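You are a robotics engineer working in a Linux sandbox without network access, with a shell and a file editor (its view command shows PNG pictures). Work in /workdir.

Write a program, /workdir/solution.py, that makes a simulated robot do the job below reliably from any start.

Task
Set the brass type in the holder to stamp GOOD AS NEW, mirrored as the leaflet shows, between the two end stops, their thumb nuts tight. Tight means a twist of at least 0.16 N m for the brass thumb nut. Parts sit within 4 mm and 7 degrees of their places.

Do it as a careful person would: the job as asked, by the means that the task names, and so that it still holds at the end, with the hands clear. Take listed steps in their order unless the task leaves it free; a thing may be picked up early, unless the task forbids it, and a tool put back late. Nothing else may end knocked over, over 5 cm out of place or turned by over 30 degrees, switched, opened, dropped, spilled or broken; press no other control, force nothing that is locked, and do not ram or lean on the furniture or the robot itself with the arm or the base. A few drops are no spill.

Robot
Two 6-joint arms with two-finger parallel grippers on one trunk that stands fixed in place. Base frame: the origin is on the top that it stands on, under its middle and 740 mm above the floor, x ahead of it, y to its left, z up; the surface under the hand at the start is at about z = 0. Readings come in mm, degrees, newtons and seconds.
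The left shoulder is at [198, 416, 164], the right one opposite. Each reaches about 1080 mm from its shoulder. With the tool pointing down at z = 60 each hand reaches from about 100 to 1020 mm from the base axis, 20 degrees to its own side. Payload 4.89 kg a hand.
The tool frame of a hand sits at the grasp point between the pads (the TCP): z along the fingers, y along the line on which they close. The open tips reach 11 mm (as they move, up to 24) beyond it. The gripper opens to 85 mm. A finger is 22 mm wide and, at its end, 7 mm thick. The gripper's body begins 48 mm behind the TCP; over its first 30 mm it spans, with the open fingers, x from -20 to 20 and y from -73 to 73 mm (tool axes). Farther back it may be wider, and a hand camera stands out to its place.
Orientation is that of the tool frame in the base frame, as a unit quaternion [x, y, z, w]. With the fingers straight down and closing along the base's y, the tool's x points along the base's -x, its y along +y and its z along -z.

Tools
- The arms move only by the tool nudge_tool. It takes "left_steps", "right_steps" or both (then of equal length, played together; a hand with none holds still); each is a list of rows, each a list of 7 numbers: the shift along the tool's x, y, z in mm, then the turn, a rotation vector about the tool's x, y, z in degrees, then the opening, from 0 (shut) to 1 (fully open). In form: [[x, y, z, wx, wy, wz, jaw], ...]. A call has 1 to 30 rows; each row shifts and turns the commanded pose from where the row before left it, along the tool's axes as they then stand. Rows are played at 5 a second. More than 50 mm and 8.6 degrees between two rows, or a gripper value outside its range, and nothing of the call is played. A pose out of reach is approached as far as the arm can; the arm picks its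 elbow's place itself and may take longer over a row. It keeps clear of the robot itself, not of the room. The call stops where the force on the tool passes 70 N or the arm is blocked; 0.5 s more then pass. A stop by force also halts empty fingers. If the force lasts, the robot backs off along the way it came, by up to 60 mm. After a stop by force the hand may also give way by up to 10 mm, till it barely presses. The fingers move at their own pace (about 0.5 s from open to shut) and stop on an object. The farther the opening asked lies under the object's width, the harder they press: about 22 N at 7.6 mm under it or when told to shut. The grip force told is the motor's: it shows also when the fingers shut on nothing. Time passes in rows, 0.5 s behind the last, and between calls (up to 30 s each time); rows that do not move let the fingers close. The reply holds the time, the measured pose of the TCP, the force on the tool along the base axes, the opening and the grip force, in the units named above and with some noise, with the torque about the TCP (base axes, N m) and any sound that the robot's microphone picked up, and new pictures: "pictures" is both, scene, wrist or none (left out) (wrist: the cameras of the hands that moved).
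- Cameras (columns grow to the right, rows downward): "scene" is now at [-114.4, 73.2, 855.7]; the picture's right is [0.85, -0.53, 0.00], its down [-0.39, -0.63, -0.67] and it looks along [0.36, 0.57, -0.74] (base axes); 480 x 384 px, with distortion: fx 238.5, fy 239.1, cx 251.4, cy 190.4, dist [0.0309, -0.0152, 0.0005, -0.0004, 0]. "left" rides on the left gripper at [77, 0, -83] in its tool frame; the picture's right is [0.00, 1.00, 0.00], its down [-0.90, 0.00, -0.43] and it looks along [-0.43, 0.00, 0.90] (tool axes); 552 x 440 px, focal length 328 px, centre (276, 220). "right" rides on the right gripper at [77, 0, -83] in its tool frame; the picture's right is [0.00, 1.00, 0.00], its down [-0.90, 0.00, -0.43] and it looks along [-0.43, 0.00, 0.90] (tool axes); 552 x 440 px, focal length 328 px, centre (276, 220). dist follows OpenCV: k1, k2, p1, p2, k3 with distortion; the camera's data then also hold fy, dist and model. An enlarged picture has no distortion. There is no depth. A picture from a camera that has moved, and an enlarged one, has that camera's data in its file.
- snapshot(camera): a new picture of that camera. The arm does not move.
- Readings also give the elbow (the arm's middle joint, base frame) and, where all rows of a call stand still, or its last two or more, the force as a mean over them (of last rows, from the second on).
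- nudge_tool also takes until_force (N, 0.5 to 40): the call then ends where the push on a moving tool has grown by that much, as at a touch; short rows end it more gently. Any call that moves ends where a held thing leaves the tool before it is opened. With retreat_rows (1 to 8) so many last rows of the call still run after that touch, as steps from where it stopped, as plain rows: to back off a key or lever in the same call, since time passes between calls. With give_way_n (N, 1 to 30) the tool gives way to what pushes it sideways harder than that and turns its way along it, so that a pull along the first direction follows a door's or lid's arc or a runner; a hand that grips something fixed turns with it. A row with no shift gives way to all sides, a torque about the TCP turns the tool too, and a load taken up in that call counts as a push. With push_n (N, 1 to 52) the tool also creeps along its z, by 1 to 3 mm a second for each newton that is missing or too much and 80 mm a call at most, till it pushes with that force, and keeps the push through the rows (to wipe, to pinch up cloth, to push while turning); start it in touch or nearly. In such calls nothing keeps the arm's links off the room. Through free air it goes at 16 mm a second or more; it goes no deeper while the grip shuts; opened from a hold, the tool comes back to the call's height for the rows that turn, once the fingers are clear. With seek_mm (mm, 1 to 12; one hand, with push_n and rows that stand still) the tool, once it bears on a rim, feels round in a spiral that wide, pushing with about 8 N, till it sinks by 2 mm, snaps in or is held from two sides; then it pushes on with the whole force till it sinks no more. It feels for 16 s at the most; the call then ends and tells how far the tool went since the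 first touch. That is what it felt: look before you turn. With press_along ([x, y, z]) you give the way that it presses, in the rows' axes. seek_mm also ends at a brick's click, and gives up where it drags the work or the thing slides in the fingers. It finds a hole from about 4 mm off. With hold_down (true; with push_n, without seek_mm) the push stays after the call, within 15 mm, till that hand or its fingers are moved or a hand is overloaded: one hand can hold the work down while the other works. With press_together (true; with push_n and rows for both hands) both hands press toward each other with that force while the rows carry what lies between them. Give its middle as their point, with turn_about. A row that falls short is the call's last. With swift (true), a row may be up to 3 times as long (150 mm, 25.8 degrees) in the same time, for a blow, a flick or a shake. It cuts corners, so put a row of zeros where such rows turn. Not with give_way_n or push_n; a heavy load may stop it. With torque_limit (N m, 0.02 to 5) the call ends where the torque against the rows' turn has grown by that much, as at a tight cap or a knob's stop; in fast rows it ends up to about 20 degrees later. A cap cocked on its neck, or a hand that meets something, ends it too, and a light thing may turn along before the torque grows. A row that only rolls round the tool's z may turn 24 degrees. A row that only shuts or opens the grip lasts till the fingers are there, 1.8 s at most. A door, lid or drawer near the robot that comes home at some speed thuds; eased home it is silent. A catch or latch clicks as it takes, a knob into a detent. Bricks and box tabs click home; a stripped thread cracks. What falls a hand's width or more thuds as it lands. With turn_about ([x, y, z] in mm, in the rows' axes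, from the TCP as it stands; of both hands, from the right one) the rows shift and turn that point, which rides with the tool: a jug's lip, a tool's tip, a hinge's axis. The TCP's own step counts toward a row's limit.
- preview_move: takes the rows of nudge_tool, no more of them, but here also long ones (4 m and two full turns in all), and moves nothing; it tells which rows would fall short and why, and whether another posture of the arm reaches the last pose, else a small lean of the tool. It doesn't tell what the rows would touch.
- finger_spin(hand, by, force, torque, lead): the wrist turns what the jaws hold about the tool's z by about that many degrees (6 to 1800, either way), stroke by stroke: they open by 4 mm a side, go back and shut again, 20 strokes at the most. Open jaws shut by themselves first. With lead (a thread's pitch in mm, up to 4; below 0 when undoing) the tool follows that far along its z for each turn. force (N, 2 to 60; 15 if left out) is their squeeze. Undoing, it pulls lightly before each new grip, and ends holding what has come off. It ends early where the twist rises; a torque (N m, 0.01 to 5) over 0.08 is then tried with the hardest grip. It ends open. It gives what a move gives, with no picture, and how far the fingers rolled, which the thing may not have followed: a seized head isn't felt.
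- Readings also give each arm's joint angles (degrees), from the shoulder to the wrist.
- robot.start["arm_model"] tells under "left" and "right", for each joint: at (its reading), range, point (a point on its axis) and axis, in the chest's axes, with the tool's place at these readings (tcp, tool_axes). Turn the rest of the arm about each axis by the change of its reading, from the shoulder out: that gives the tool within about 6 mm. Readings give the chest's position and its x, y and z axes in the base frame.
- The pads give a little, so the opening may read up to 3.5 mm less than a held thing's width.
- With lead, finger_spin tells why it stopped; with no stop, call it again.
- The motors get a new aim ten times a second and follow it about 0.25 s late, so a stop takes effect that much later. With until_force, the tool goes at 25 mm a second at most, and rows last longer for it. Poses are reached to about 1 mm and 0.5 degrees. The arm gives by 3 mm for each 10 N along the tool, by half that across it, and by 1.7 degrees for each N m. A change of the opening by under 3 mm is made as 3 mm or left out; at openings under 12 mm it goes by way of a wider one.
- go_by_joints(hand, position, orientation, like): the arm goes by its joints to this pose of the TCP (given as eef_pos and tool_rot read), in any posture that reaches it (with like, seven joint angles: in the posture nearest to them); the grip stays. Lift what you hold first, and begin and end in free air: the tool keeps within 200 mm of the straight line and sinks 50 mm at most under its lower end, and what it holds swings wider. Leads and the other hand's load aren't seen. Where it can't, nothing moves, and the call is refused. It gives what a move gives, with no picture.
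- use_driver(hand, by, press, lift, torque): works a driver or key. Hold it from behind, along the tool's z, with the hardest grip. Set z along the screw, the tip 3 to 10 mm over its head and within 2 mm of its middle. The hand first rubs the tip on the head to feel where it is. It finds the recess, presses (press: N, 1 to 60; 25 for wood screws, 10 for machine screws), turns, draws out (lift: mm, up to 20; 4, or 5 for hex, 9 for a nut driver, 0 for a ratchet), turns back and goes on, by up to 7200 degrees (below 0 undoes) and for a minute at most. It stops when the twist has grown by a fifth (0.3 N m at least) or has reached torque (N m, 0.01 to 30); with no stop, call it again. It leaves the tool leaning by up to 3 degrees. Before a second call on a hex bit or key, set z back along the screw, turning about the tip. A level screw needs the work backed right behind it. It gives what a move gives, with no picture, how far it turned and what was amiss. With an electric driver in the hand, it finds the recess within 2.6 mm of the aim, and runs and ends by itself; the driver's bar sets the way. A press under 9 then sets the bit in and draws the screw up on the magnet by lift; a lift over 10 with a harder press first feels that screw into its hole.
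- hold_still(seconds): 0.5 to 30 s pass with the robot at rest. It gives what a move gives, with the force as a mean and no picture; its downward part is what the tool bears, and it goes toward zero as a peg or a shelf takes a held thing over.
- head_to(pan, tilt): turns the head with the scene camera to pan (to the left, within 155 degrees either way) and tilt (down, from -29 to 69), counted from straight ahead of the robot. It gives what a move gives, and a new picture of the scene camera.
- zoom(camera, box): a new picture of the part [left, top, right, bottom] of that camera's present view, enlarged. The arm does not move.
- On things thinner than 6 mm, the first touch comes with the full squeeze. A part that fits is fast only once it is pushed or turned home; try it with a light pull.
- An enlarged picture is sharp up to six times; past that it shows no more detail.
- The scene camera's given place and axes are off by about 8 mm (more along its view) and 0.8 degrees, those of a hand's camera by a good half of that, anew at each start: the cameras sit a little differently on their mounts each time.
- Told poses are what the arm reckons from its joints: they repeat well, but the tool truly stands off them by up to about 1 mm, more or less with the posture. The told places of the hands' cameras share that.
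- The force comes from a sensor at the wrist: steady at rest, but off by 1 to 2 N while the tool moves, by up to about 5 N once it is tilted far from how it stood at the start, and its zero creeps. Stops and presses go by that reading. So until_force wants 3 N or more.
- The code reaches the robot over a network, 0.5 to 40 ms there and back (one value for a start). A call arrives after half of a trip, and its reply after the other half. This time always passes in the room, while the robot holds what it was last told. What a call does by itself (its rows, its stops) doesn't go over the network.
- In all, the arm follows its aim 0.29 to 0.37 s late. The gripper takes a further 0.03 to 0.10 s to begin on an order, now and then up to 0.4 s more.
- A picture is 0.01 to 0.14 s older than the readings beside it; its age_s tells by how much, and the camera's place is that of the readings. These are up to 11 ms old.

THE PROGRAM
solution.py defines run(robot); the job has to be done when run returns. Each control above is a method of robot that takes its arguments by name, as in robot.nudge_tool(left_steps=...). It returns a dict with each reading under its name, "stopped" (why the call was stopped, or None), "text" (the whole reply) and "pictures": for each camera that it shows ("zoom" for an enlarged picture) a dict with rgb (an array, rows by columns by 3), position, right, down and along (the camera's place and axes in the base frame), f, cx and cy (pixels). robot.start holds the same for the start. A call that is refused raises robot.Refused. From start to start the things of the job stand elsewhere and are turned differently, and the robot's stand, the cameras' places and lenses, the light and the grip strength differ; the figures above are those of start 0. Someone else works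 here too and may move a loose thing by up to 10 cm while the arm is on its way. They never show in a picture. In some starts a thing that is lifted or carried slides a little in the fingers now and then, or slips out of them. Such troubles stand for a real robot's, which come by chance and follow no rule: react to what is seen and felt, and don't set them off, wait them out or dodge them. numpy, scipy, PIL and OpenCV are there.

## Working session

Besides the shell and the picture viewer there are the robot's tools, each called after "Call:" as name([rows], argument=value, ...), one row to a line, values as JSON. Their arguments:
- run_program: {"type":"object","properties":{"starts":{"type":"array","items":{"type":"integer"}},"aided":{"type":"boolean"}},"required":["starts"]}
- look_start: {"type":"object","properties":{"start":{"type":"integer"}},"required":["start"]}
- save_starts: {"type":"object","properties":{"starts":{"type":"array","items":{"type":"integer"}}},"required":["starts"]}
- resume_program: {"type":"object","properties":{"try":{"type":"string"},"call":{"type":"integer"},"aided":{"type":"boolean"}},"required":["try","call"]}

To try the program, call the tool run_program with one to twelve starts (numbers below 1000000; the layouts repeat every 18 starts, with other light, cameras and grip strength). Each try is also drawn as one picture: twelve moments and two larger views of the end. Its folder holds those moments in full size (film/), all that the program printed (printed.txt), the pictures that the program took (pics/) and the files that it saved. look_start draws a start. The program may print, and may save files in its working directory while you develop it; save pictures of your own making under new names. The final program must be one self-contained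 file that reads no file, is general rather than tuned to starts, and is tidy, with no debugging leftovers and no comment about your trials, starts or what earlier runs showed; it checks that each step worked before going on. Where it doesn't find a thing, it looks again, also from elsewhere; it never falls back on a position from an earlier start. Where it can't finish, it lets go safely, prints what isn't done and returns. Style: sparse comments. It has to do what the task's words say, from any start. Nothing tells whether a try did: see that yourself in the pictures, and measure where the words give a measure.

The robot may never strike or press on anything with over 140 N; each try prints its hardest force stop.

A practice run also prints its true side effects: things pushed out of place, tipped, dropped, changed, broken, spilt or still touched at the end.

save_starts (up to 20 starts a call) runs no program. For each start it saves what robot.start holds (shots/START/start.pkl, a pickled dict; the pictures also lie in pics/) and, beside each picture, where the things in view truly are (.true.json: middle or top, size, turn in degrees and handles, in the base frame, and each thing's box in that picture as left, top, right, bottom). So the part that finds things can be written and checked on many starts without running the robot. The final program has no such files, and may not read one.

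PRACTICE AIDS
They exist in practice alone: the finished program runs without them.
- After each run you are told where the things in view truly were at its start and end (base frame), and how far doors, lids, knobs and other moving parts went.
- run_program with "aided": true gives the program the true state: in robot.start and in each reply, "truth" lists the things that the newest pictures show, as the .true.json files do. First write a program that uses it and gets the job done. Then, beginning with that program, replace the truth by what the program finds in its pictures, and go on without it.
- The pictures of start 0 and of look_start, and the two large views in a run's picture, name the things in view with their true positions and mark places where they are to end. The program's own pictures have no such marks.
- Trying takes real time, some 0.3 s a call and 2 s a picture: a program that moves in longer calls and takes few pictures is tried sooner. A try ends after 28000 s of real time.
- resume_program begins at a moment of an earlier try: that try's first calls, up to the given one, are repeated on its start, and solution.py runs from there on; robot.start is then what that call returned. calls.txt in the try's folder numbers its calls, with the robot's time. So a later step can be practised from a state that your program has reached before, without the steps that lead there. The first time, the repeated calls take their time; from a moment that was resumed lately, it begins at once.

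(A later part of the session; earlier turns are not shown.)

```bash
cd /workdir/dev; cat src/a_base.py src/b_view.py src/c_arm.py
```

```text
"""Sets mirrored brass type in the holder, between two end stops held by thumb nuts."""
import itertools
from functools import cached_property, lru_cache

import cv2
import numpy as np
from scipy import ndimage
from scipy.spatial.transform import Rotation

UP = np.array([0.0, 0.0, 1.0])


def vec(*values):
    return np.array(values, float)


def norm(v):
    return float(np.linalg.norm(v))


def wrap(angle, period=360):
    return (angle + period / 2) % period - period / 2


def turn(rotvec):
    return cv2.Rodrigues(np.radians(np.asarray(rotvec, float)))[0]


def rz(angle):
    return turn([0, 0, angle])


def heading(v):
    return float(np.degrees(np.arctan2(v[1], v[0])))


def angle_between(a, b):
    return float(np.degrees(np.arccos(np.clip(np.dot(a, b) / norm(a) / norm(b), -1, 1))))


class Pose:
    def __init__(self, p=(0, 0, 0), R=None):
        self.p = np.array(p, float)
        self.R = np.eye(3) if R is None else np.array(R, float)

    def __call__(self, points):
        return np.asarray(points, float) @ self.R.T + self.p

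    def __mul__(self, other):
        return Pose(self(other.p), self.R @ other.R)

    def inv(self):
        return Pose(-self.R.T @ self.p, self.R.T)

    def shifted(self, by):
        return Pose(self.p + by, self.R)

    def at_height(self, z):
        return Pose([self.p[0], self.p[1], z], self.R)

    @property
    def yaw(self):
        return heading(self.R[:, 1]) - 90


def tool_axes(yaw, tilt=0.0):
    """Fingers down, camera side towards yaw; a positive tilt lifts the camera side."""
    return rz(yaw) @ np.diag([1.0, -1.0, -1.0]) @ turn([0, tilt, 0])


def yaw_tilt(R):
    yaw = heading(R[:, 1]) + 90
    level = tool_axes(yaw).T @ R
    return yaw, float(np.degrees(np.arctan2(level[0, 2], level[2, 2])))


class Failed(Exception):
    """A step did not work."""


# ---------------------------------------------------------------- pictures

WIDTH, HEIGHT = 552, 440
MOUNT = Pose([77, 0, -83], turn([0, -25.47, 0]) @ rz(90))
MOUNT_SIGMA = vec(4, 4, 6, 0.4, 0.4, 0.4)


def small_move(x):
    return Pose(x[:3], turn(x[3:6]))


class View:
    """A picture of a hand camera, with the arm's correction for that camera's mount."""

    def __init__(self, picture, arm):
        self.arm, self.opening = arm, arm.width
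        self.raw = picture["rgb"]
        axes = np.column_stack([picture[k] for k in ("right", "down", "along")])
        self.tool = Pose(arm.pose.p, Rotation.from_matrix(axes @ MOUNT.R.T).as_matrix())
        self.told = self.tool * MOUNT
        self.f, self.blurs, self.held = picture["f"], {}, []
        self.centre = vec(picture["cx"], picture["cy"]) - 0.5

    def camera(self, error=None):
        return self.told * small_move(self.arm.mount_error if error is None else error)

    def project(self, points, error=None):
        q = self.camera(error).inv()(points)
        return self.centre + self.f * q[..., :2] / np.maximum(q[..., 2:], 1.0)

    def on_plane(self, uv, z):
        cam = self.camera()
        xy = (np.asarray(uv, float) - self.centre) / self.f
        rays = np.concatenate([xy, np.ones_like(xy[..., :1])], -1) @ cam.R.T
        return cam.p + rays * (z - cam.p[2]) / np.minimum(rays[..., 2:], -1e-3)

    def scale(self, point):
        return self.f / max(self.camera().inv()(point)[2], 1.0)

    def inside(self, points, error=None, margin=5):
        uv = self.project(points, error)
        return (uv >= margin).all(-1) & (uv < vec(WIDTH, HEIGHT) - margin).all(-1)

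    def shows(self, points):
        return self.inside(points) & (sample(self.gripper, self.project(points)) < 0.5)

    def blurred(self, channel, sigma):
        if (channel, sigma) not in self.blurs:
            self.blurs[channel, sigma] = cv2.GaussianBlur(getattr(self, channel), (0, 0), sigma)
        return self.blurs[channel, sigma]

    def rectify(self, image, pose, half, step):
        """The image laid on the x-y plane of pose; rows run along x, columns along y."""
        n = np.round(np.broadcast_to(half, 2) / step).astype(int)
        cam = self.camera().inv() * pose
        K = np.array([[self.f, 0, self.centre[0]], [0, self.f, self.centre[1]], [0, 0, 1]])
        H = K @ np.column_stack([cam.R[:, 1] * step, cam.R[:, 0] * step, cam([*(-n * step), 0])])
        return cv2.warpPerspective(image, H, (2 * n[1] + 1, 2 * n[0] + 1),
                                   flags=cv2.INTER_LINEAR | cv2.WARP_INVERSE_MAP)

    @property
    def rgb(self):
        return cv2.GaussianBlur(self.raw.astype(np.float32), (0, 0), 0.7) * self.arm.white

    @cached_property
    def light(self):
        return np.log(self.rgb.mean(2) + 12)

    @cached_property
    def green(self):
        return self.rgb[..., 1].copy()

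    @cached_property
    def red(self):
        r, g, b = cv2.split(self.rgb)
        return (r - np.maximum(g, b)) / (r + 25)

    @cached_property
    def yellow(self):
        r, g, b = cv2.split(self.rgb)
        return (np.minimum(r, 1.45 * g) - b) / (r + 15)

    @cached_property
    def gripper(self):
        mask = np.zeros((HEIGHT, WIDTH), np.uint8)
        for box in finger_boxes(self.opening) + self.held:
            cv2.fillConvexPoly(mask, outline(self.project(self.tool(box.corners(1.0)))), 1)
        return mask


def outline(uv):
    return cv2.convexHull(np.round(np.clip(uv, -9000, 9000)).astype(np.int32))


def sample(image, uv):
    uv = np.asarray(uv, float)
    flat = uv.reshape(-1, 2)
    values = ndimage.map_coordinates(image, [flat[:, 1], flat[:, 0]], np.float32, order=1, mode="nearest")
    return values.reshape(uv.shape[:-1])


def blobs(mask, least):
    count, labels, stats, _ = cv2.connectedComponentsWithStats(mask.astype(np.uint8))
    for i in range(1, count):
        if stats[i, cv2.CC_STAT_AREA] >= least:
            x, y, w, h = stats[i, :4]
            yield np.argwhere(labels[y:y + h, x:x + w] == i)[:, ::-1] + vec(x, y)


class Box:
    def __init__(self, pose, size):
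        self.pose, self.half = pose, np.array(size, float) / 2

    @classmethod
    def between(cls, low, high, frame=Pose()):
        low, high = np.array(low, float), np.array(high, float)
        return cls(frame * Pose((low + high) / 2), abs(high - low))

    def corners(self, grow=0.0):
        return self.pose(np.array(list(itertools.product((-1, 1), repeat=3))) * (self.half + grow))

    def distance(self, points):
        d = abs(self.pose.inv()(points)) - self.half
        return np.linalg.norm(np.maximum(d, 0), axis=-1) + np.minimum(d.max(-1), 0)

    def hides(self, points, eye):
        inv = self.pose.inv()
        start = inv(points)
        ray = inv(eye) - start
        ray = np.where(abs(ray) < 1e-9, 1e-9, ray)
        a, b = (-self.half - start) / ray, (self.half - start) / ray
        return np.maximum(np.minimum(a, b).max(-1), 0) < np.minimum(np.maximum(a, b).min(-1), 1)

    def skin(self, step):
        grid = [np.linspace(-h, h, int(2 * h / step) + 2) for h in self.half]
        points = np.stack(np.meshgrid(*grid), -1).reshape(-1, 3)
        return self.pose(points[(abs(points) >= self.half - 1e-6).any(1)])


def tip_reach(opening):
    """How far the finger tips stand beyond the TCP."""
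    return float(np.sqrt(57.15 ** 2 - (opening / 2 - 5) ** 2) - 32.6)


def finger_boxes(opening):
    y, z = opening / 2, tip_reach(opening)
    boxes = []
    for s in (-1, 1):
        boxes += [Box.between([-11, s * y, z - 38], [11, s * (y + 7), z]),
                  Box.between([-8, s * (y + 7), z - 38], [8, s * (y + 13), z - 8]),
                  Box.between([-18, s * y, z - 66], [18, s * (y + 30), z - 40])]
    return boxes


def gripper_boxes(opening):
    side = max(45, opening / 2 + 31)
    return finger_boxes(opening) + [Box.between([-20, -side, -78], [20, side, -48]),
                                    Box.between([-42, -45, -190], [42, 45, -78]),
                                    Box.between([40, -22, -125], [100, 22, -72])]


class Edges:
    """Points on a model's edges. Seen from outside, the channel is higher on the left where sign is 1."""

    def __init__(self):
        self.points, self.tangents = np.zeros((0, 3)), np.zeros((0, 3))
        self.signs, self.channels = np.zeros(0), np.zeros(0, "U8")

    def add(self, points, tangents, channel, sign):
        self.points = np.vstack([self.points, points])
        self.tangents = np.vstack([self.tangents, np.broadcast_to(tangents, points.shape)])
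        self.signs = np.append(self.signs, [sign] * len(points))
        self.channels = np.append(self.channels, [channel] * len(points))
        return self

    def line(self, a, b, count, channel="light", sign=0, trim=1.0):
        a, b = np.array(a, float), np.array(b, float)
        along = (b - a) / norm(b - a)
        return self.add(np.linspace(a + trim * along, b - trim * along, count), along, channel, sign)

    def circle(self, centre, radius, count, channel="light", sign=0):
        a = np.arange(count) * 2 * np.pi / count
        ring = np.column_stack([np.cos(a), np.sin(a), 0 * a])
        return self.add(np.array(centre) + radius * ring, np.cross(UP, ring), channel, sign)

    def where(self, keep):
        out = Edges()
        for name, value in vars(self).items():
            setattr(out, name, value[keep])
        return out


def find_edges(view, edges, pose, error, reach):
    """The image edge nearest to each model point: which were found, where, and their normals."""
    points = pose(edges.points)
    uv = view.project(points, error)
    along = view.project(pose(edges.points + 0.1 * edges.tangents), error) - uv
    along /= np.linalg.norm(along, axis=1, keepdims=True) + 1e-9
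    normal = np.column_stack([along[:, 1], -along[:, 0]])
    scale = view.scale(points.mean(0))
    span = int(max(reach * scale, 2) * 2) + 3
    s = np.arange(-span, span + 1) / 2
    across = uv[:, None, None] + s[:, None, None] * normal[:, None, None] + vec(-2, 0, 2)[:, None] * along[:, None, None]
    profile = sample(view.light, across).mean(2)
    linear = np.exp(profile)
    for channel in set(edges.channels) - {"light"}:
        rows = edges.channels == channel
        profile[rows] = sample(getattr(view, channel), across[rows]).mean(2)
        linear[rows] *= profile[rows]
    slope, steep = profile[:, 4:] - profile[:, :-4], linear[:, 4:] - linear[:, :-4]
    rows, last = np.arange(len(uv)), slope.shape[1] - 1
    best = (np.where(edges.signs[:, None] == 0, abs(slope), slope * edges.signs[:, None])
            * (1 - 0.5 * (s[2:-2] / s[-1]) ** 2)).argmax(1)
    signs = np.where(edges.signs == 0, np.sign(slope[rows, best]), edges.signs)
    found = (slope[rows, best] * signs > 0.04) & (best > 0) & (best < last) & view.inside(points, error)
    for _ in range(5):
        best = np.clip(best, 1, last - 1)
        a, b, c = (steep[rows, best + k] * signs for k in (-1, 0, 1))
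        offset = s[best + 2] + 0.25 * np.clip((a - c) / np.minimum(a - 2 * b + c, -1e-6), -2, 2)
        best = best + np.argmax([b, a, c], 0).choose([0, -1, 1])
    return found, uv + offset[:, None] * normal, normal, scale


def fit_edges(sights, x0, sigma, reaches):
    """Fits x so that the edges lie on those in the pictures. A sight is (view, edges, place), where
    place(x) gives the model's pose and the mount's error. Returns x and the share of edges that match."""
    x0, sigma = np.array(x0, float), np.array(sigma, float)
    x = x0.copy()
    sights = [s for s in sights if len(s[1].points)]
    if not sights:
        return x, 0.0
    for reach in reaches:
        hits = [find_edges(view, edges, *place(x), reach) for view, edges, place in sights]

        def misses(x):
            out = []
            for (view, edges, place), (found, uv, normal, scale) in zip(sights, hits):
                pose, error = place(x)
                miss = (view.project(pose(edges.points[found]), error) - uv[found]) * normal[found]
                out.append(miss.sum(1) / scale)
            return np.concatenate(out)

        r = misses(x)
        J = np.column_stack([(misses(x + 0.01 * e) - r) / 0.01 for e in np.eye(len(x))])
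        step = np.zeros(len(x))
        for width in (reach, reach / 2, reach / 3, reach / 4, reach / 4):
            w = 1 / (1 + ((r + J @ step) / width) ** 2) ** 2 / 0.3 ** 2
            step = -np.linalg.solve((J.T * w) @ J + np.diag(sigma ** -2), (J.T * w) @ r + (x - x0) * sigma ** -2)
        x += step
    near = max(0.35, 1.0 / hits[0][3])
    return x, float((abs(misses(x)) < near).sum() / sum(len(s[1].points) for s in sights))


# ---------------------------------------------------------------- arms

CARRY_Z, HIGH_Z = 92, 370
FOCAL = 327.5


class Arm:
    def __init__(self, robot, side):
        self.robot, self.side = robot, side
        self.outward = 1 if side == "left" else -1
        model = robot.start["arm_model"][side]
        chest = Pose(robot.start["chest position"], np.array(robot.start["chest axes"]).T)
        used = [i for i, (low, high) in enumerate(model["range"]) if high > low]
        self.used = used
        self.q_model = np.array(model["at"])[used]
        self.limits = np.array(model["range"])[used]
        self.axes = np.array(model["axis"])[used] @ chest.R.T
        self.pivots = chest(model["point"])[used]
        self.base = self.pivots[0, :2]
        self.read(robot.start)
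        self.tool_model = self.pose
        self.jaw = min(self.width / 85, 1.0)
        self.mount_error = np.zeros(6)
        self.white = np.ones(3, np.float32)
        self.calibrated = self.parked = False

    def read(self, reply):
        side = self.side
        self.pose = Pose(reply[side + "_eef_pos"], Rotation.from_quat(reply[side + "_tool_rot"]).as_matrix())
        self.force = np.array(reply[side + "_contact_force"], float)
        self.torque = np.array(reply[side + "_ft_torque"], float)
        self.width = float(reply[side + "_grip_width"])
        self.q = np.array(reply[side + "_joint angles"], float)[self.used]
        self.reply = reply
        return reply

    @property
    def flipped(self):
        return bool(self.q[4] < 0)

    def forward(self, q):
        pose, axes, pivots = Pose(), [], []
        for axis, pivot, angle in zip(self.axes, self.pivots, q - self.q_model):
            axes.append(pose.R @ axis)
            pivots.append(pose(pivot))
            R = turn(axis * angle)
            pose = pose * Pose(pivot - R @ pivot, R)
        return pose * self.tool_model, np.array(axes), np.array(pivots)

    def bearing(self, p):
        """The direction of the arm's plane when the upright tool is over p."""
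        d = p[:2] - self.base
        return heading(d) + self.outward * np.degrees(np.arcsin(min(134 / norm(d), 0.95)))

    def joints(self, goal, flipped=False):
        """The joint angles for goal, or None when it is out of the arm's range."""
        q = vec(-self.outward * self.bearing(goal.p), 10, 110, -60 if flipped else 120, -90 if flipped else 90, 0)
        q[5] = wrap(self.outward * (yaw_tilt(goal.R)[0] - 180) + q[0] + 180 * flipped)
        for _ in range(25):
            pose, axes, pivots = self.forward(q)
            miss = np.r_[goal.p - pose.p, 200 * cv2.Rodrigues(goal.R @ pose.R.T)[0].ravel()]
            if norm(miss) < 0.5:
                q[5] = wrap(q[5])
                inside = (q > self.limits[:, 0] + 3).all() and (q < self.limits[:, 1] - 3).all()
                return q if inside and q[2] > 14 and (q[4] < 0) == flipped else None
            J = np.vstack([np.cross(axes, pose.p - pivots).T, 200 * axes.T])
            step = np.degrees(np.linalg.solve(J.T @ J + 25 * np.eye(6), J.T @ miss))
            q = q + step * min(1, 25 / abs(step).max())
        return None

    def rows(self, poses):
        last, rows = self.pose, []
        for pose in poses:
            step = last.inv() * pose
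            rows.append([*step.p.tolist(), *np.degrees(cv2.Rodrigues(step.R)[0].ravel()).tolist(), float(self.jaw)])
            last = pose
        return rows

    def play(self, poses, settle=2, **options):
        """Moves through the poses, one to a row. Returns why it stopped, or None."""
        poses = list(poses) + [poses[-1]] * settle
        while poses:
            rows = self.rows(divided(self.pose, poses[0], 49, 8.5)[:-1] + poses)
            poses = poses[30 - (len(rows) - len(poses)):]
            stopped = self.read(self.robot.nudge_tool(**{self.side + "_steps": rows[:30]}, **options))["stopped"]
            if stopped:
                return stopped
        return None

    def move(self, goal, step=40, settle=2, **options):
        return self.play(divided(self.pose, goal, step, 8), settle, **options)

    def set_opening(self, opening):
        self.jaw = float(np.clip(opening / 85, 0, 1))
        self.play([self.pose], settle=3)

    def rest(self, seconds=0.5):
        self.read(self.robot.hold_still(seconds=seconds))

    def line(self, a, b, via):
        """Points from a to b, by way of the given ones or else round the bases and the mast."""
        s = np.linspace(0, 1, 60)
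        if len(via):
            corners = np.vstack([a, via, b])[:, :2]
            length = np.r_[0, np.cumsum(np.linalg.norm(np.diff(corners, axis=0), axis=1) + 1e-6)]
            return np.column_stack([np.interp(s, length / length[-1], c) for c in corners.T] + [a[2] + s * (b[2] - a[2])])
        for bulge in range(0, 200, 20):
            line = a + np.outer(s, b - a) + np.outer(np.sin(np.pi * s), [bulge, 0, 0])
            if all(np.linalg.norm(line[:, :2] - c, axis=1).min() > min(r, norm(a[:2] - c), norm(b[:2] - c)) - 1
                   for c, r in ((self.base, 260), (vec(0, 0), 210), (self.base * [1, -1], 220))):
                break
        return line

    def route(self, start, goal, roll, via):
        """Poses from start to goal, turning the way round that the wrist's roll asks for."""
        a, b = start.p, goal.p
        (yaw0, tilt0), (yaw1, tilt1) = yaw_tilt(start.R), yaw_tilt(goal.R)
        twist = wrap(yaw1 - self.bearing(b) - yaw0 + self.bearing(a))
        twist += 360 * round((self.outward * roll - twist) / 360)
        poses = [Pose(p, tool_axes(yaw0 - self.bearing(a) + self.bearing(p) + twist * k, tilt0 + (tilt1 - tilt0) * k))
                 for p, k in zip(self.line(a, b, via), np.linspace(0, 1, 60))]
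        return thinned(poses)

    def path(self, goal, level=CARRY_Z, via=(), start=None):
        """Up to the level, across and down to goal. None when goal is out of range."""
        q0 = self.q if start is None else self.joints(start, self.flipped)
        q1 = self.joints(goal, self.flipped)
        if q0 is None or q1 is None:
            return None
        start = start or self.pose
        a, b = start.at_height(max(start.p[2], level)), goal.at_height(max(goal.p[2], level))
        poses = divided(start, a, 40, 8) if a.p[2] > start.p[2] + 1 else []
        poses += self.route(a, b, q1[5] - q0[5], via)
        return poses + (divided(b, goal, 40, 8) if b.p[2] > goal.p[2] + 1 else [])

    def allows(self, poses):
        """Asks the robot whether it can go through these poses, with the fingers as they stand."""
        keep = np.unique(np.linspace(0, len(poses) - 1, 30).round().astype(int))
        rows = self.rows([poses[i] for i in keep])
        try:
            return "fall short" not in self.robot.preview_move(**{self.side + "_steps": rows})["text"]
        except self.robot.Refused:
            return False

    def find_path(self, goal, then=(), level=CARRY_Z, via=()):
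        wide = [(self.pose.p + goal.p) / 2 + [80, 0, 0]]
        for height, way in itertools.product(sorted({level, CARRY_Z}, reverse=True), [via] * bool(len(via)) + [(), wide]):
            poses = self.path(goal, height, way)
            if poses is None or self.allows(poses + list(then)):
                return poses
        return None

    def travel(self, goal, level=CARRY_Z, via=()):
        poses = self.find_path(goal, level=level, via=via)
        if poses is None:
            raise Failed(f"the {self.side} arm finds no way to {goal.p.round()}")
        self.follow(poses)

    def follow(self, poses):
        stopped = self.play(poses)
        if not stopped and 1.5 < norm(self.pose.p - poses[-1].p) < 25:
            stopped = self.move(poses[-1])
        if stopped or norm(self.pose.p - poses[-1].p) > 4:
            raise Failed(f"the {self.side} arm fell short of {poses[-1].p.round()}: {stopped}")

    def rise(self, z):
        if self.pose.p[2] < z - 1:
            self.move(self.pose.at_height(z))

    def swing(self):
        """An arc round the left base, from the bench to behind the robot."""
        return [Pose([*(self.base + (rz(a) @ [450, 0, 0])[:2]), 400], tool_axes(a + 160)) for a in range(45, 151, 5)]

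    def park(self):
        self.set_wrist(False)
        if self.side == "left":
            self.travel(self.swing()[0], HIGH_Z)
            self.follow(self.swing()[1:])
        else:
            self.travel(Pose([420, -330, 400], tool_axes(180)), HIGH_Z)
        self.parked = True

    def unpark(self):
        if self.parked and self.side == "left":
            self.follow(self.swing()[-2::-1])
        self.parked = False

    def set_wrist(self, flipped):
        """The flipped wrist lets the left hand work close to its own base."""
        if flipped == self.flipped:
            return
        there = Pose([*(self.base + [270, 180]), 130], tool_axes(180 + self.bearing(vec(*self.base, 0) + [270, 180, 0]) + 90))
        self.travel(there)
        like = np.insert(self.joints(there, flipped), 2, 0)
        self.read(self.robot.go_by_joints(hand=self.side, position=there.p.tolist(), like=like.tolist(),
                                          orientation=Rotation.from_matrix(there.R).as_quat().tolist()))
        if flipped != self.flipped:
            raise Failed("the wrist did not turn over")

    def snap(self):
        return View(self.robot.snapshot(camera=self.side)["pictures"][self.side], self)

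    def zoom(self, uv, times):
        half = vec(WIDTH, HEIGHT) / times / 2
        centre = np.clip(uv, half, vec(WIDTH, HEIGHT) - half)
        box = [int(round(v)) for v in (*(centre - half), *(centre + half))]
        return View(self.robot.zoom(camera=self.side, box=box)["pictures"]["zoom"], self)

    def zoom_on(self, point, span):
        """An enlarged picture about span millimetres high, round the point."""
        q = (self.pose * MOUNT * small_move(self.mount_error)).inv()(point)
        uv = vec(WIDTH, HEIGHT) / 2 + FOCAL * q[:2] / max(q[2], 1)
        return self.zoom(uv, float(np.clip(HEIGHT * q[2] / FOCAL / span, 1.02, 5)))


def divided(start, goal, step, turn_step):
    rotvec = np.degrees(cv2.Rodrigues(start.R.T @ goal.R)[0].ravel())
    n = int(max(1, np.ceil(norm(goal.p - start.p) / step), np.ceil(norm(rotvec) / turn_step)))
    return [Pose(start.p + (goal.p - start.p) * k / n, start.R @ turn(rotvec * k / n)) for k in range(1, n + 1)]


def thinned(poses):
    """As few of the poses as the limits of a row allow."""
    kept = [poses[0]]
    for pose, following in zip(poses[1:], poses[2:]):
        step = kept[-1].inv() * following
        if norm(step.p) > 47 or np.degrees(norm(cv2.Rodrigues(step.R)[0])) > 8.3:
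            kept += divided(kept[-1], pose, 47, 8.3)
    return kept[1:] + divided(kept[-1], poses[-1], 47, 8.3)


def looking_at(point, yaw, distance, tilt=0.0, slant=15.0):
    """The tool's pose that has the point at that distance from the camera, slant degrees off the tool's z."""
    ray = vec(-np.sin(np.radians(slant)), 0, np.cos(np.radians(slant)))
    R = tool_axes(yaw, tilt)
    return Pose(point - R @ (MOUNT.p + distance * ray), R)
```

```bash
cd /workdir/dev; cat src/d_holder.py src/e_calib.py src/f_parts.py
```

```text
# ---------------------------------------------------------------- the holder
# Its frame stands on the bench: x across the channel, away from the red strip; y along it, to the left.

FLOOR_Z, LOW_RAIL_Z, HIGH_RAIL_Z, STUD_Z, STRIP_Z = 22.0, 26.0, 32.0, 43.0, 8.45
STUD_Y, LINE_END, HOLDER_END = 133.3, 95.3, 151.4


def strip_edges():
    corners = [[-33.1, -100, STRIP_Z], [-23, -100, STRIP_Z], [-23, 100, STRIP_Z], [-33.1, 100, STRIP_Z]]
    edges = Edges()
    for i, count in enumerate((8, 30, 8, 30)):
        edges.line(corners[i], corners[(i + 1) % 4], count, "red", 1)
    return edges


def holder_edges():
    edges = strip_edges()
    for s in (-1, 1):
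        edges.circle([0, s * STUD_Y, STUD_Z], 2.05, 20, sign=-1)
        for x in (12.45, 20.1):
            edges.line([s * x, -LINE_END, HIGH_RAIL_Z], [s * x, LINE_END, HIGH_RAIL_Z], 30)
        for t in (-1, 1):
            edges.circle([s * 28, t * 135, 10.8], 3, 12, sign=1)
            for x in (12.45, 20.1):
                edges.line([s * x, t * (LINE_END + 4), LOW_RAIL_Z], [s * x, t * HOLDER_END, LOW_RAIL_Z], 10)
            for y, z in ((LINE_END, HIGH_RAIL_Z), (HOLDER_END, LOW_RAIL_Z)):
                edges.line([s * 12.45, t * y, z], [s * 20.1, t * y, z], 4)
    return edges


def holder_boxes(holder):
    boxes = [Box.between([-36, -HOLDER_END, 0], [36, HOLDER_END, 8], holder),
             Box.between([-20, -HOLDER_END, 0], [20, HOLDER_END, FLOOR_Z], holder)]
    for s in (-1, 1):
        boxes += [Box.between([s * 12.5, -HOLDER_END, 0], [s * 20, HOLDER_END, LOW_RAIL_Z - 0.1], holder),
                  Box.between([s * 12.5, -LINE_END, 0], [s * 20, LINE_END, HIGH_RAIL_Z - 0.1], holder),
                  Box.between([-3, s * STUD_Y - 3, 0], [3, s * STUD_Y + 3, STUD_Z - 0.1], holder)]
    return boxes


@lru_cache(None)
def holder_skin():
    return np.vstack([box.skin(3) for box in holder_boxes(Pose())])


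def unhidden(view, points, boxes):
    eye, seen = view.camera().p, view.shows(points)
    nearer = points + 0.4 * (eye - points) / np.linalg.norm(eye - points, axis=1, keepdims=True)
    for box in boxes:
        seen &= ~box.hides(nearer, eye)
    return seen


def in_sight(view, edges, pose, boxes=()):
    return edges.where(unhidden(view, pose(edges.points), boxes))


def adjusted(pose, x):
    """The pose shifted by x[:3] along its own axes and turned by x[3] about its z."""
    return pose * Pose(x[:3], rz(x[3]))


def spot_holder(view):
    """The holder's pose from its red strip, or None."""
    found = []
    for uv in itertools.chain(*(blobs(view.red > level, 120) for level in (0.2, 0.32))):
        points = view.on_plane(uv, STRIP_Z)[:, :2]
        centre = points.mean(0)
        along = np.linalg.svd(points - centre, full_matrices=False)[2][0]
        length, width = (points - centre) @ along, (points - centre) @ vec(along[1], -along[0])
        if not (180 < np.ptp(length) < 235 and 5 < np.ptp(width) < 30):
            continue
        centre += along * (length.max() + length.min()) / 2
        for side, shift in itertools.product((0, 180), (24, 28, 32)):
            pose = Pose([*centre, 0], rz(heading(along) - 90 + side)) * Pose([shift, 0, 0])
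            for edges, reaches in ((strip_edges(), (8, 5, 3)), (holder_edges(), (1.5, 1.2))):
                sight = (view, in_sight(view, edges, pose, holder_boxes(pose)), lambda x: (adjusted(pose, x), None))
                x, share = fit_edges([sight], np.zeros(4), [9, 9, 6, 3], reaches)
                pose = adjusted(pose, x)
            if len(sight[1].points) > 150:
                found.append((share, pose))
    share, pose = max(found, key=lambda f: f[0], default=(0, None))
    return pose if share > 0.45 else None


# ---------------------------------------------------------------- camera calibration


def pad_edges(opening):
    y, tip = opening / 2 + 0.07, tip_reach(opening) + (0.55 if opening > 60 else 0)
    top = tip - 37.4
    edges = Edges()
    for s in (-1, 1):
        edges.line([11, s * (y + 6.6), top], [11, s * (y + 6.6), tip - 3], 14)
        edges.line([11, s * (y + 1.55), top], [11, s * (y + 1.55), tip - 3], 14, sign=-s)
        edges.line([11, s * (y + 1.55), top], [11, s * (y + 6.6), top], 6, sign=s, trim=0.7)
        edges.line([-11, s * y, top], [-11, s * y, tip - 4], 14, sign=s)
        edges.line([-7, s * y, tip], [7, s * y, tip], 8, sign=s)
        edges.line([10, s * (y + 0.5), tip - 2], [10, s * (y + 6.6), tip - 2], 6, sign=s)
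        edges.line([-11, s * y, top], [-11, s * (y + 2), top], 3, sign=-s, trim=0.5)
    return edges


def edge_score(view, edges, pose, shifts, blur):
    """How well the edges lie on those in the picture, for each shift of the pose."""
    points = pose(edges.points)
    along = view.project(pose(edges.points + 0.1 * edges.tangents)) - view.project(points)
    along /= np.linalg.norm(along, axis=1, keepdims=True) + 1e-9
    width = max(blur * view.scale(points.mean(0)), 1.0)
    across = width * np.column_stack([along[:, 1], -along[:, 0]])
    uv = view.project(points + shifts[:, None])
    score = np.zeros(len(shifts))
    for channel in set(edges.channels):
        rows = edges.channels == channel
        image = view.blurred(channel, round(width / 2, 1))
        slope = sample(image, uv[:, rows] + across[rows]) - sample(image, uv[:, rows] - across[rows])
        score += np.tanh(np.where(edges.signs[rows] == 0, abs(slope), slope * edges.signs[rows]) / 0.25).sum(1)
    return score / max(len(points), 1)


def grid(*axes):
    return np.stack(np.meshgrid(*axes, indexing="ij"), -1).reshape(-1, len(axes))


def balance_white(view):
    """Gains that make the bench's top a mid grey."""
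    pixels = cv2.blur(view.raw.astype(np.float32), (5, 5))[:280:4, ::4].reshape(-1, 3) + 1
    pixels = pixels[pixels.min(1) > np.percentile(pixels.min(1), 50)]
    view.arm.white = (170 / np.median(pixels, 0)).astype(np.float32)


def calibrate(arm):
    """Finds how the camera sits on its mount from the edges of the finger pads, against several backgrounds."""
    start, best = arm.pose, (0.0, None)
    arm.set_opening(85)
    balance_white(arm.snap())
    for yaw in (0, 60, -60, 120, -120):
        pose = Pose(start.p, rz(yaw) @ start.R)
        if arm.find_path(pose):
            arm.jaw = 1.0
            arm.travel(pose)
            views = [arm.zoom([u, 345], 2.2) for u in (120, WIDTH - 120)]
            arm.set_opening(30)
            error, share = fit_mount(views + [arm.zoom([WIDTH / 2, 330], 1.8)])
            best = max(best, (share, error), key=lambda fit: fit[0])
            if share > 0.93:
                break
    if best[0] < 0.55:
        raise Failed(f"the {arm.side} camera does not show the fingers clearly")
    arm.mount_error, arm.calibrated = best[1], True


def fit_mount(views):
    near = views[-1]
    shifts = grid(np.arange(-14, 14.1, 1.4), np.arange(-14, 14.1, 1.4), np.arange(-24, 24.1, 3))
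    score = edge_score(near, pad_edges(near.opening), near.tool, -shifts @ near.told.R.T, 1.2)
    first = np.r_[shifts[score.argmax()], 0, 0, 0]
    sights = [(v, pad_edges(v.opening).where(v.inside(v.tool(pad_edges(v.opening).points), first)),
               lambda x, v=v: (v.tool, x)) for v in views]
    x, _ = fit_edges(sights[-1:], first, MOUNT_SIGMA, (1.5, 1.2, 1))
    return fit_edges(sights, np.r_[x[:3], 0, 0, 0], MOUNT_SIGMA, (1.5, 1.2, 1, 0.7, 0.5, 0.4))


# ---------------------------------------------------------------- parts
# A part's frame sits at its middle and is parallel to the holder's once the part is set.

LETTERS = dict(G=19, O=20, D=18, A=17, S=14, N=16, E=15, W=24, I=12, L=13, M=22)
SIZES = {kind: vec(21, width, 23) for kind, width in LETTERS.items()}
SIZES.update(space=vec(21, 12, 19), stop=vec(21, 50, 11), nut=vec(23.3, 23.3, 11))
RELIEF, HOLE_Y, BOARD_Z = 2.5, -13.0, 8.0
LEVEL = np.cos(np.radians(6))

# Outlines of the mirrored glyphs, in tenths of a millimetre.
GLYPHS = {
    "G": "-64,-55 -52,-66 -37,-74 -8,-80 28,-76 56,-62 70,-46 81,-16 82,22 72,60 36,61 36,51 56,49 66,31 70,7 "
         "68,-8 62,-22 52,-31 38,-38 24,-42 -8,-43 -36,-39 -58,-27 -68,-13 -71,12 -65,31 -21,31 -16,12 -8,12 -8,80 "
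         "-16,80 -20,66 -72,65 -81,28 -82,-8 -78,-32",
    "O": "-62,-62 -51,-72 -33,-81 -13,-85 16,-85 35,-81 50,-74 65,-62 79,-35 82,-21 82,16 78,35 64,62 53,71 29,82 "
         "7,85 -16,84 -37,79 -57,67 -67,56 -78,33 -82,-1 -78,-34 -72,-48 / -71,-3 -68,17 -58,31 -40,40 -16,44 "
         "22,44 48,38 63,27 71,6 70,-12 66,-23 59,-31 45,-40 20,-45 -18,-45 -45,-39 -55,-34 -64,-25",
    "D": "-82,-74 -73,-75 -69,-56 39,-55 70,-56 75,-75 82,-75 82,13 77,36 66,53 44,68 11,75 -27,73 -40,69 -59,59 "
         "-73,42 -81,21 / -69,7 -61,24 -41,35 -2,39 27,37 48,30 62,18 69,3 70,-20 -67,-21",
    "A": "-82,-69 -74,-70 -70,-60 82,-14 82,14 -69,60 -74,70 -82,70 -82,14 -74,12 -70,27 -28,16 -28,-31 -29,-36 "
         "-68,-47 -71,-46 -74,-32 -82,-31 / -15,-28 -14,11 57,-10 -14,-31",
    "S": "-76,-54 -31,-54 -32,-45 -55,-41 -60,-38 -67,-25 -71,-12 -71,5 -66,18 -59,26 -46,30 -34,28 -25,21 -4,-29 "
         "8,-44 27,-53 41,-54 59,-51 73,-39 81,-20 83,11 78,44 39,43 40,35 63,28 70,11 71,-4 67,-18 60,-26 45,-29 "
         "37,-25 31,-18 12,28 -4,47 -18,54 -35,55 -53,52 -62,47 -74,35 -82,15 -83,-16",
    "N": "-82,-65 -74,-64 -70,-49 -22,-48 68,-49 72,-50 74,-64 82,-65 82,-22 -21,38 70,38 74,22 82,22 82,65 74,64 "
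         "72,52 68,49 -82,49 -82,40 49,-37 -70,-38 -74,-22 -82,-22",
    "E": "-82,-60 -74,-59 -70,-43 67,-42 72,-44 74,-59 82,-60 82,52 41,51 42,44 68,39 70,-10 68,-12 8,-11 8,22 "
         "26,26 26,34 -24,34 -24,26 -5,22 -6,-12 -68,-12 -68,44 -66,47 -38,52 -36,60 -82,59",
    "W": "-82,-46 70,-92 74,-104 82,-105 82,-42 74,-42 72,-57 68,-58 -24,-28 68,6 68,19 -24,52 69,77 72,76 74,61 "
         "82,59 82,105 74,105 72,94 -82,51 -82,39 16,3 -80,-32",
    "I": "-83,-34 -74,-34 -70,-16 62,-16 70,-16 74,-34 82,-35 83,34 74,34 70,16 -33,16 -70,16 -74,34 -82,35",
    "L": "-83,-49 -75,-50 -71,-37 -67,-36 66,-36 71,-37 73,-48 83,-49 83,6 74,5 69,-11 -68,-11 -70,-10 -70,20 "
         "-68,36 -34,43 -33,50 -82,47",
    "M": "-82,-95 -73,-94 -69,-77 70,-77 74,-95 83,-94 82,-40 -25,-1 82,39 83,95 74,95 70,77 -69,77 -73,94 -82,94 "
         "-82,27 -73,27 -69,45 55,44 -82,-8 -81,-14 54,-64 -67,-65 -71,-64 -74,-47 -81,-46",
}


def strokes(kind):
    return [np.array([pair.split(",") for pair in loop.split()], float) / 10 for loop in GLYPHS[kind].split("/")]


@lru_cache(None)
def glyph_image(kind, step):
    """The glyph's share of each cell, and which cells lie on the face."""
    n, fine = int(17 / step), 8
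    size = (2 * n + 1) * fine
    ink, face = np.zeros((2, size, size), np.uint8)

    def cells(xy):
        return np.round(np.array(xy)[:, ::-1] * fine / step + (size - 1) / 2).astype(np.int32)

    cv2.fillPoly(ink, [cells(loop) for loop in strokes(kind)], 255)
    cv2.fillPoly(face, [cells(vec([-1, -1], [1, -1], [1, 1], [-1, 1]) * (SIZES[kind][:2] / 2 - 0.5))], 255)
    ink, face = (cv2.resize(a, (2 * n + 1,) * 2, interpolation=cv2.INTER_AREA) / np.float32(255) for a in (ink, face))
    return cv2.GaussianBlur(ink, (0, 0), 0.6), face


@lru_cache(None)
def block_edges(kind, sides, face_up):
    """The edges seen from the given side (-1, 0 or 1) along each of the part's axes."""
    high = SIZES[kind] / 2
    low, top = -high, high[2]
    high = high - UP * RELIEF * (kind in LETTERS)
    edges = Edges()
    for i, j in itertools.permutations(range(3), 2):
        k = 3 - i - j
        for s in (-1, 1) if sides[i] else ():
            inner, inked = sides[j] == s, kind in LETTERS and sides[2] == 1
            if inner and i < j:
                continue
            a, b = low.copy(), high.copy()
            a[i] = b[i] = (high if sides[i] > 0 else low)[i]
            a[j] = b[j] = (high if s > 0 else low)[j]
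            left = int(np.cross(np.eye(3)[i] * sides[i], np.eye(3)[k])[j] * -s)
            count = int((b[k] - a[k]) / 2.2)
            if (inked and i == 2) or (kind == "stop" and not inner):
                edges.line(a, b, count, "light", -left, 1.5)
            else:
                edges.line(a, b, count // 2 + 1, "light", 0, 2)
                if not inner:
                    edges.line(a, b, count, "yellow", left, 1.5)
    if kind == "stop" and sides[2]:
        edges.circle([0, HOLE_Y, top * sides[2]], 3.6, 28)
    if kind in LETTERS and sides[2] == 1 and face_up:
        for loop in strokes(kind):
            for a, b in zip(loop, np.roll(loop, -1, 0)):
                if norm(b - a) > 1.5:
                    edges.line([*a, top], [*b, top], int(norm(b - a) / 2) + 1, "light", 1, 0.7)
    return edges


def nut_edges(eye):
    radius, top = SIZES["nut"][0] / 2, SIZES["nut"][2] / 2 * np.sign(eye[2])
    sign = int(np.sign(top))
    near = Edges().circle([0, 0, top], radius, 48, "yellow", sign)
    far = Edges().circle([0, 0, -top], radius, 48, "yellow", sign)
    edges = Edges().circle([0, 0, top], radius, 24).circle([0, 0, top], 3.0, 16)
    for ring, way in ((near, -1), (far, 1)):
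        ring = ring.where(way * (ring.points[:, :2] @ eye[:2] - radius ** 2) > 0)
        edges.add(ring.points, ring.tangents, "yellow", sign)
    return edges


@lru_cache(None)
def facets(kind):
    """Points on the part's body, with their outward normals scaled by the area that each stands for."""
    size = SIZES[kind] - UP * RELIEF * (kind in LETTERS)
    if kind == "nut":
        ring = Edges().circle([0, 0, 0], 1, 16).points
        sides = [(ring * size / 2 + UP * z, ring * np.pi * size[0] * size[2] / 32) for z in (-2.7, 2.7)]
        ends = [(ring * r + UP * s * size[2] / 2, 0 * ring + UP * s * np.pi * size[0] ** 2 / 128) for r in (6, 10) for s in (-1, 1)]
        return tuple(np.vstack(column) for column in zip(*sides, *ends))
    cells = grid([0.5], *[np.linspace(-0.4, 0.4, 5)] * 2)
    points = np.vstack([np.roll(cells * [s, 1, 1], i, 1) for i in range(3) for s in (-1, 1)])
    normals = np.where(abs(points) == 0.5, 2 * points, 0) * size.prod() / size / len(cells)
    return points * size - UP * RELIEF / 2 * (kind in LETTERS), normals


class Part:
    def __init__(self, kind, pose, score=0.0):
        self.kind, self.pose, self.score = kind, pose, score
        self.size = SIZES[kind]
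        self.eyes = []
        self.fallen = False

    def moved(self, pose):
        return Part(self.kind, pose, self.score)

    def seen_from(self, eye):
        if all(norm(eye - other) > 80 for other in self.eyes):
            self.eyes = self.eyes + [eye]

    @property
    def box(self):
        return Box(self.pose, self.size)

    @property
    def height(self):
        return float(np.ptp(self.hull() @ self.pose.R[2]) if self.kind == "nut" else abs(self.pose.R[2]) @ self.size)

    @property
    def ground(self):
        """The height of what it rests on."""
        z = self.pose.p[2] - self.height / 2
        return min((0.0, BOARD_Z, FLOOR_Z, HIGH_RAIL_Z, z), key=lambda level: abs(level - z) + 3 * (level == z))

    def twins(self):
        """The poses in which it looks just the same."""
        turns = {"space": [[0, 0, 180], [0, 180, 0], [180, 0, 0]], "O": [[0, 0, 180]], "stop": [[0, 180, 0]]}
        if self.kind == "nut":
            return [self.pose * Pose(R=turn([flip, 0, 0]) @ rz(a)) for flip in (0, 180) for a in range(0, 360, 30)]
        return [self.pose] + [self.pose * Pose(R=turn(t)) for t in turns.get(self.kind, [])]

    @property
    def face_up(self):
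        return self.kind in LETTERS and bool(self.pose.R[2, 2] > 0.9)

    @property
    def upright(self):
        return any(pose.R[2, 2] > LEVEL for pose in self.twins())

    @property
    def turns_to_go(self):
        """The quarter turns that it lacks to stand upright."""
        return round(1 - max(pose.R[2, 2] for pose in self.twins()))

    def settled(self):
        """The part, standing flat on the bench on the face that is lowest."""
        up = max(np.vstack([self.pose.R.T, -self.pose.R.T]), key=lambda axis: axis[2])
        part = self.moved(Pose(self.pose.p, turn(np.degrees(np.cross(up, UP))) @ self.pose.R))
        return part.moved(part.pose.at_height(part.height / 2))

    def hull(self):
        """Its corners, in its own frame."""
        if self.kind == "nut":
            return np.vstack([Edges().circle([0, 0, s * self.size[2] / 2], self.size[0] / 2, 16).points for s in (-1, 1)])
        return np.minimum(Box(Pose(), self.size).corners(), self.size / 2 - UP * RELIEF * (self.kind in LETTERS))

    def edges(self, view, boxes=()):
        eye = self.pose.inv()(view.camera().p)
        if self.kind == "nut":
            edges = nut_edges(eye)
        else:
            sides = np.sign(eye) * (abs(eye) > self.size / 2 + 0.03 * norm(eye))
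            edges = block_edges(self.kind, tuple(int(s) for s in sides), self.face_up)
        return in_sight(view, edges, self.pose, boxes)

    def glyph_match(self, view):
        ink, face = glyph_image(self.kind, 0.5)
        seen = view.rectify(view.light, self.pose * Pose(UP * (self.size[2] / 2 - 0.6)), 17, 0.5)[face > 0.9]
        return float(np.clip(np.corrcoef(seen + 1e-4 * ink[face > 0.9], ink[face > 0.9])[0, 1] / 0.92, 0, 1.1) ** 2)

    def likeness(self, view, boxes=()):
        """From 0 to 1: whether its faces have the right colours in the picture."""
        points, normals = facets(self.kind)
        eye = self.pose.inv()(view.camera().p)
        seen = (normals @ eye > 0.3 * norm(eye) * np.linalg.norm(normals, axis=1)) & unhidden(view, self.pose(points), boxes)
        if seen.sum() < 10:
            return 0.0
        if self.face_up:
            return self.glyph_match(view)
        yellow, light = (sample(channel, view.project(self.pose(points[seen]))) for channel in (view.yellow, view.light))
        if self.kind == "stop":
            return float(((yellow < 0.25) & (light < 4.75)).mean())
        brass = np.clip((yellow - 0.35) / 0.2, 0, 1)
        if self.kind not in LETTERS:
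            return float(brass.mean() ** 0.5)
        faces, values = np.sign(normals[seen]) @ [1, 2, 3], []
        for face in set(faces):
            ink = ((yellow < 0.38) & (light < 4.5))[faces == face]
            if len(ink) > 9 and face == 3:
                values.append(min(ink.mean() / 0.35, 1) * (0.85 + 0.25 * self.glyph_match(view)))
            elif len(ink) > 9:
                values.append(min(1.4 - 2.5 * ink.mean(), brass[faces == face].mean() ** 0.25))
        return float(max(min(values, default=0), 0))

    def fitted(self, view, sigma=(4, 4, 1, 0, 0, 8), reaches=(2, 1.5, 1, 0.7, 0.5), frame=None, boxes=()):
        """The part, shifted and turned along the frame's axes to lie on its edges in the picture."""
        about = Pose(self.pose.p, frame)
        local = about.inv() * self.pose
        sight = (view, self.edges(view, boxes), lambda x: (about * small_move(x) * local, None))
        x, share = fit_edges([sight], np.zeros(6), np.maximum(sigma, 1e-3), reaches)
        part = self.moved(about * small_move(x) * local)
        part.score = share * part.likeness(view, boxes) * min(len(sight[1].points) / 50, 1)
        return part


def apart(a, b):
    return norm(a.pose.p[:2] - b.pose.p[:2])


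def attitudes(kind):
    """The ways in which a part other than a letter can lie."""
    return [turn(t) for t in ([0, 0, 0], [0, 90, 0], [90, 0, 0])[:3 if kind == "space" else 2]]


def grounds_under(view, uv, holder):
    """The heights on which a thing in that place of the picture may rest: bench, wooden board or holder."""
    x, y, _ = holder.inv()(view.on_plane(uv, 35))
    if abs(x) < 40 and abs(y) < HOLDER_END + 5:
        return [8.0, FLOOR_Z, HIGH_RAIL_Z] if abs(x) > 14 else [FLOOR_Z, HIGH_RAIL_Z]
    ring = Edges().circle(view.on_plane(uv, 14), 23, 48).points
    ring = view.project(ring[view.shows(ring)])
    yellow = sample(view.yellow, ring)[sample(view.light, ring) > 4.3]
    wood, grey = ((yellow > 0.25) & (yellow < 0.6)).sum(), (yellow < 0.25).sum()
    return [0.0] * bool(3 * grey >= wood) + [BOARD_Z] * bool(3 * wood >= grey)


@lru_cache(None)
def glyph_bank():
    names, inks, faces = [], [], []
    for kind, yaw in itertools.product(LETTERS, range(0, 360, 6)):
        ink, face = (cv2.warpAffine(a, cv2.getRotationMatrix2D((17, 17), yaw, 1), (35, 35)).ravel()
                     for a in glyph_image(kind, 1.0))
        ink = ink - face @ ink / face.sum()
        names.append((kind, yaw))
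        inks.append(face * ink / np.sqrt(face @ ink ** 2))
        faces.append(face)
    return names, np.array(inks), np.array(faces)


def glyph_spots(view):
    """Places in the picture with thin bright yellowish strokes on a dark ground."""
    scale = view.scale(view.on_plane([WIDTH / 2, HEIGHT / 2], 27))
    shrink = min(2.0 / scale, 1.0)
    light, yellow = (cv2.resize(a, None, fx=shrink, fy=shrink, interpolation=cv2.INTER_AREA) for a in (view.light, view.yellow))
    k = scale * shrink
    ground = cv2.morphologyEx(light, cv2.MORPH_OPEN, np.ones((int(3.2 * k) * 2 + 1,) * 2))
    ink = cv2.GaussianBlur(((light - ground > 0.45) & (ground < 4.7) & (yellow > 0.2)).astype(np.float32), (0, 0), 6 * k)
    peaks = (ink > 0.1) & (ink == cv2.dilate(ink, np.ones((int(6 * k) * 2 + 1,) * 2)))
    spots = np.argwhere(peaks)[:, ::-1] / shrink
    return spots[sample(view.gripper, spots) < 0.5]


def read_letter(view, uv, ground):
    """The upright letter at that place of the picture, or None."""
    top = view.on_plane(uv, ground + 23)
    patch = view.rectify(view.blurred("green", round(0.3 * view.scale(top), 1) + 0.1), Pose(top), 23, 1.0)
    windows = np.lib.stride_tricks.sliding_window_view(patch - patch.mean(), (35, 35)).reshape(-1, 35 * 35).T
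    names, inks, faces = glyph_bank()
    spread = faces @ windows ** 2 - (faces @ windows) ** 2 / faces.sum(1, keepdims=True)
    match = inks @ windows / np.sqrt(np.maximum(spread, 0) + 1e3)
    tried = []
    for i in np.argsort(-match.max(1))[:40]:
        kind, yaw = names[i]
        fresh = all(p.kind != kind or abs(wrap(p.pose.yaw - yaw)) > 30 for p in tried)
        if fresh and match[i].max() > max(0.6, match.max() - 0.12) and len(tried) < 4:
            shift = np.array(divmod(match[i].argmax(), 13)) - 6
            tried.append(Part(kind, Pose(top + [*shift, -11.5], rz(yaw))).fitted(view, reaches=(1.2, 1, 0.7, 0.5)))
    return max(tried, key=lambda p: p.likeness(view) + 0.3 * p.score, default=None)


def match_outline(view, uv, ground, kinds):
    """Parts of these kinds, lying so that their outline is like that of the patch of pixels."""
    eye = view.camera().p
    ways = Edges().circle([0, 0, 0], 1, 24).points[:, :2]
    extent = (view.on_plane(outline(uv)[:, 0], ground)[:, :2] @ ways.T).max(0)
    spins = np.array([rz(yaw) for yaw in range(0, 360, 6)])
    guesses = []
    for kind in kinds:
        for R in attitudes(kind):
            part = Part(kind, Pose(R=R))
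            centre = view.on_plane(uv.mean(0), ground + part.height / 2)
            rays = centre + part.pose(part.hull()) @ spins.transpose(0, 2, 1) - eye
            miss = extent - ((eye + rays * (ground - eye[2]) / rays[..., 2:])[..., :2] @ ways.T).max(1)
            shifts = miss @ ways / 12
            miss -= shifts @ ways.T
            cost = miss.std(1) + 0.5 * abs(miss.mean(1))
            lowest = np.flatnonzero((cost <= np.roll(cost, 1)) & (cost < np.roll(cost, -1)))
            lowest = lowest[np.argsort(cost[lowest])][:1 if kind == "nut" else 2]
            guesses += [(cost[i], part.moved(Pose(centre + [*shifts[i], 0], spins[i] @ R))) for i in lowest]
    least = min(cost for cost, _ in guesses)
    return [part for cost, part in guesses if cost < min(least + 0.6, 2.5)]


def patches(view):
    """Patches of pixels that may be brass parts or end stops, with the kinds they may be."""
    area = view.scale(view.on_plane([WIDTH / 2, HEIGHT / 2], 10)) ** 2
    free = view.gripper == 0
    masks = [(view.yellow > level, ["space", "nut"]) for level in (0.3, 0.56)]
    masks += [((view.light < level) & (view.yellow < 0.3), ["stop"]) for level in (4.2, 4.6)]
    for mask, kinds in masks:
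        for uv in blobs(cv2.morphologyEx((mask & free).astype(np.uint8), cv2.MORPH_OPEN, np.ones((3, 3))), 100 * area):
            if len(uv) < 2500 * area:
                yield uv, kinds


def find_parts(view, holder, expected=()):
    """The loose parts that the picture shows, but for letters that have fallen over."""
    found = [read_letter(view, uv, z) for uv in glyph_spots(view) for z in grounds_under(view, uv, holder)]
    found = [p for p in found if p and p.score > 0.4]
    shapes = [outline(view.project(p.box.corners(2))) for p in found]
    for uv, kinds in patches(view):
        if all(cv2.pointPolygonTest(shape, uv.mean(0), False) < 0 for shape in shapes):
            for z in grounds_under(view, uv.mean(0), holder):
                found += [p.fitted(view) for p in match_outline(view, uv, z, kinds)]
    found += [p.fitted(view) for p in expected if view.inside(p.pose.p)]
    parts = []
    for part in sorted(found, key=lambda p: -p.score):
        if part.score > 0.4 and all(norm(part.pose.p[:2] - p.pose.p[:2]) > 11 for p in parts):
            parts.append(part)
    return parts
```

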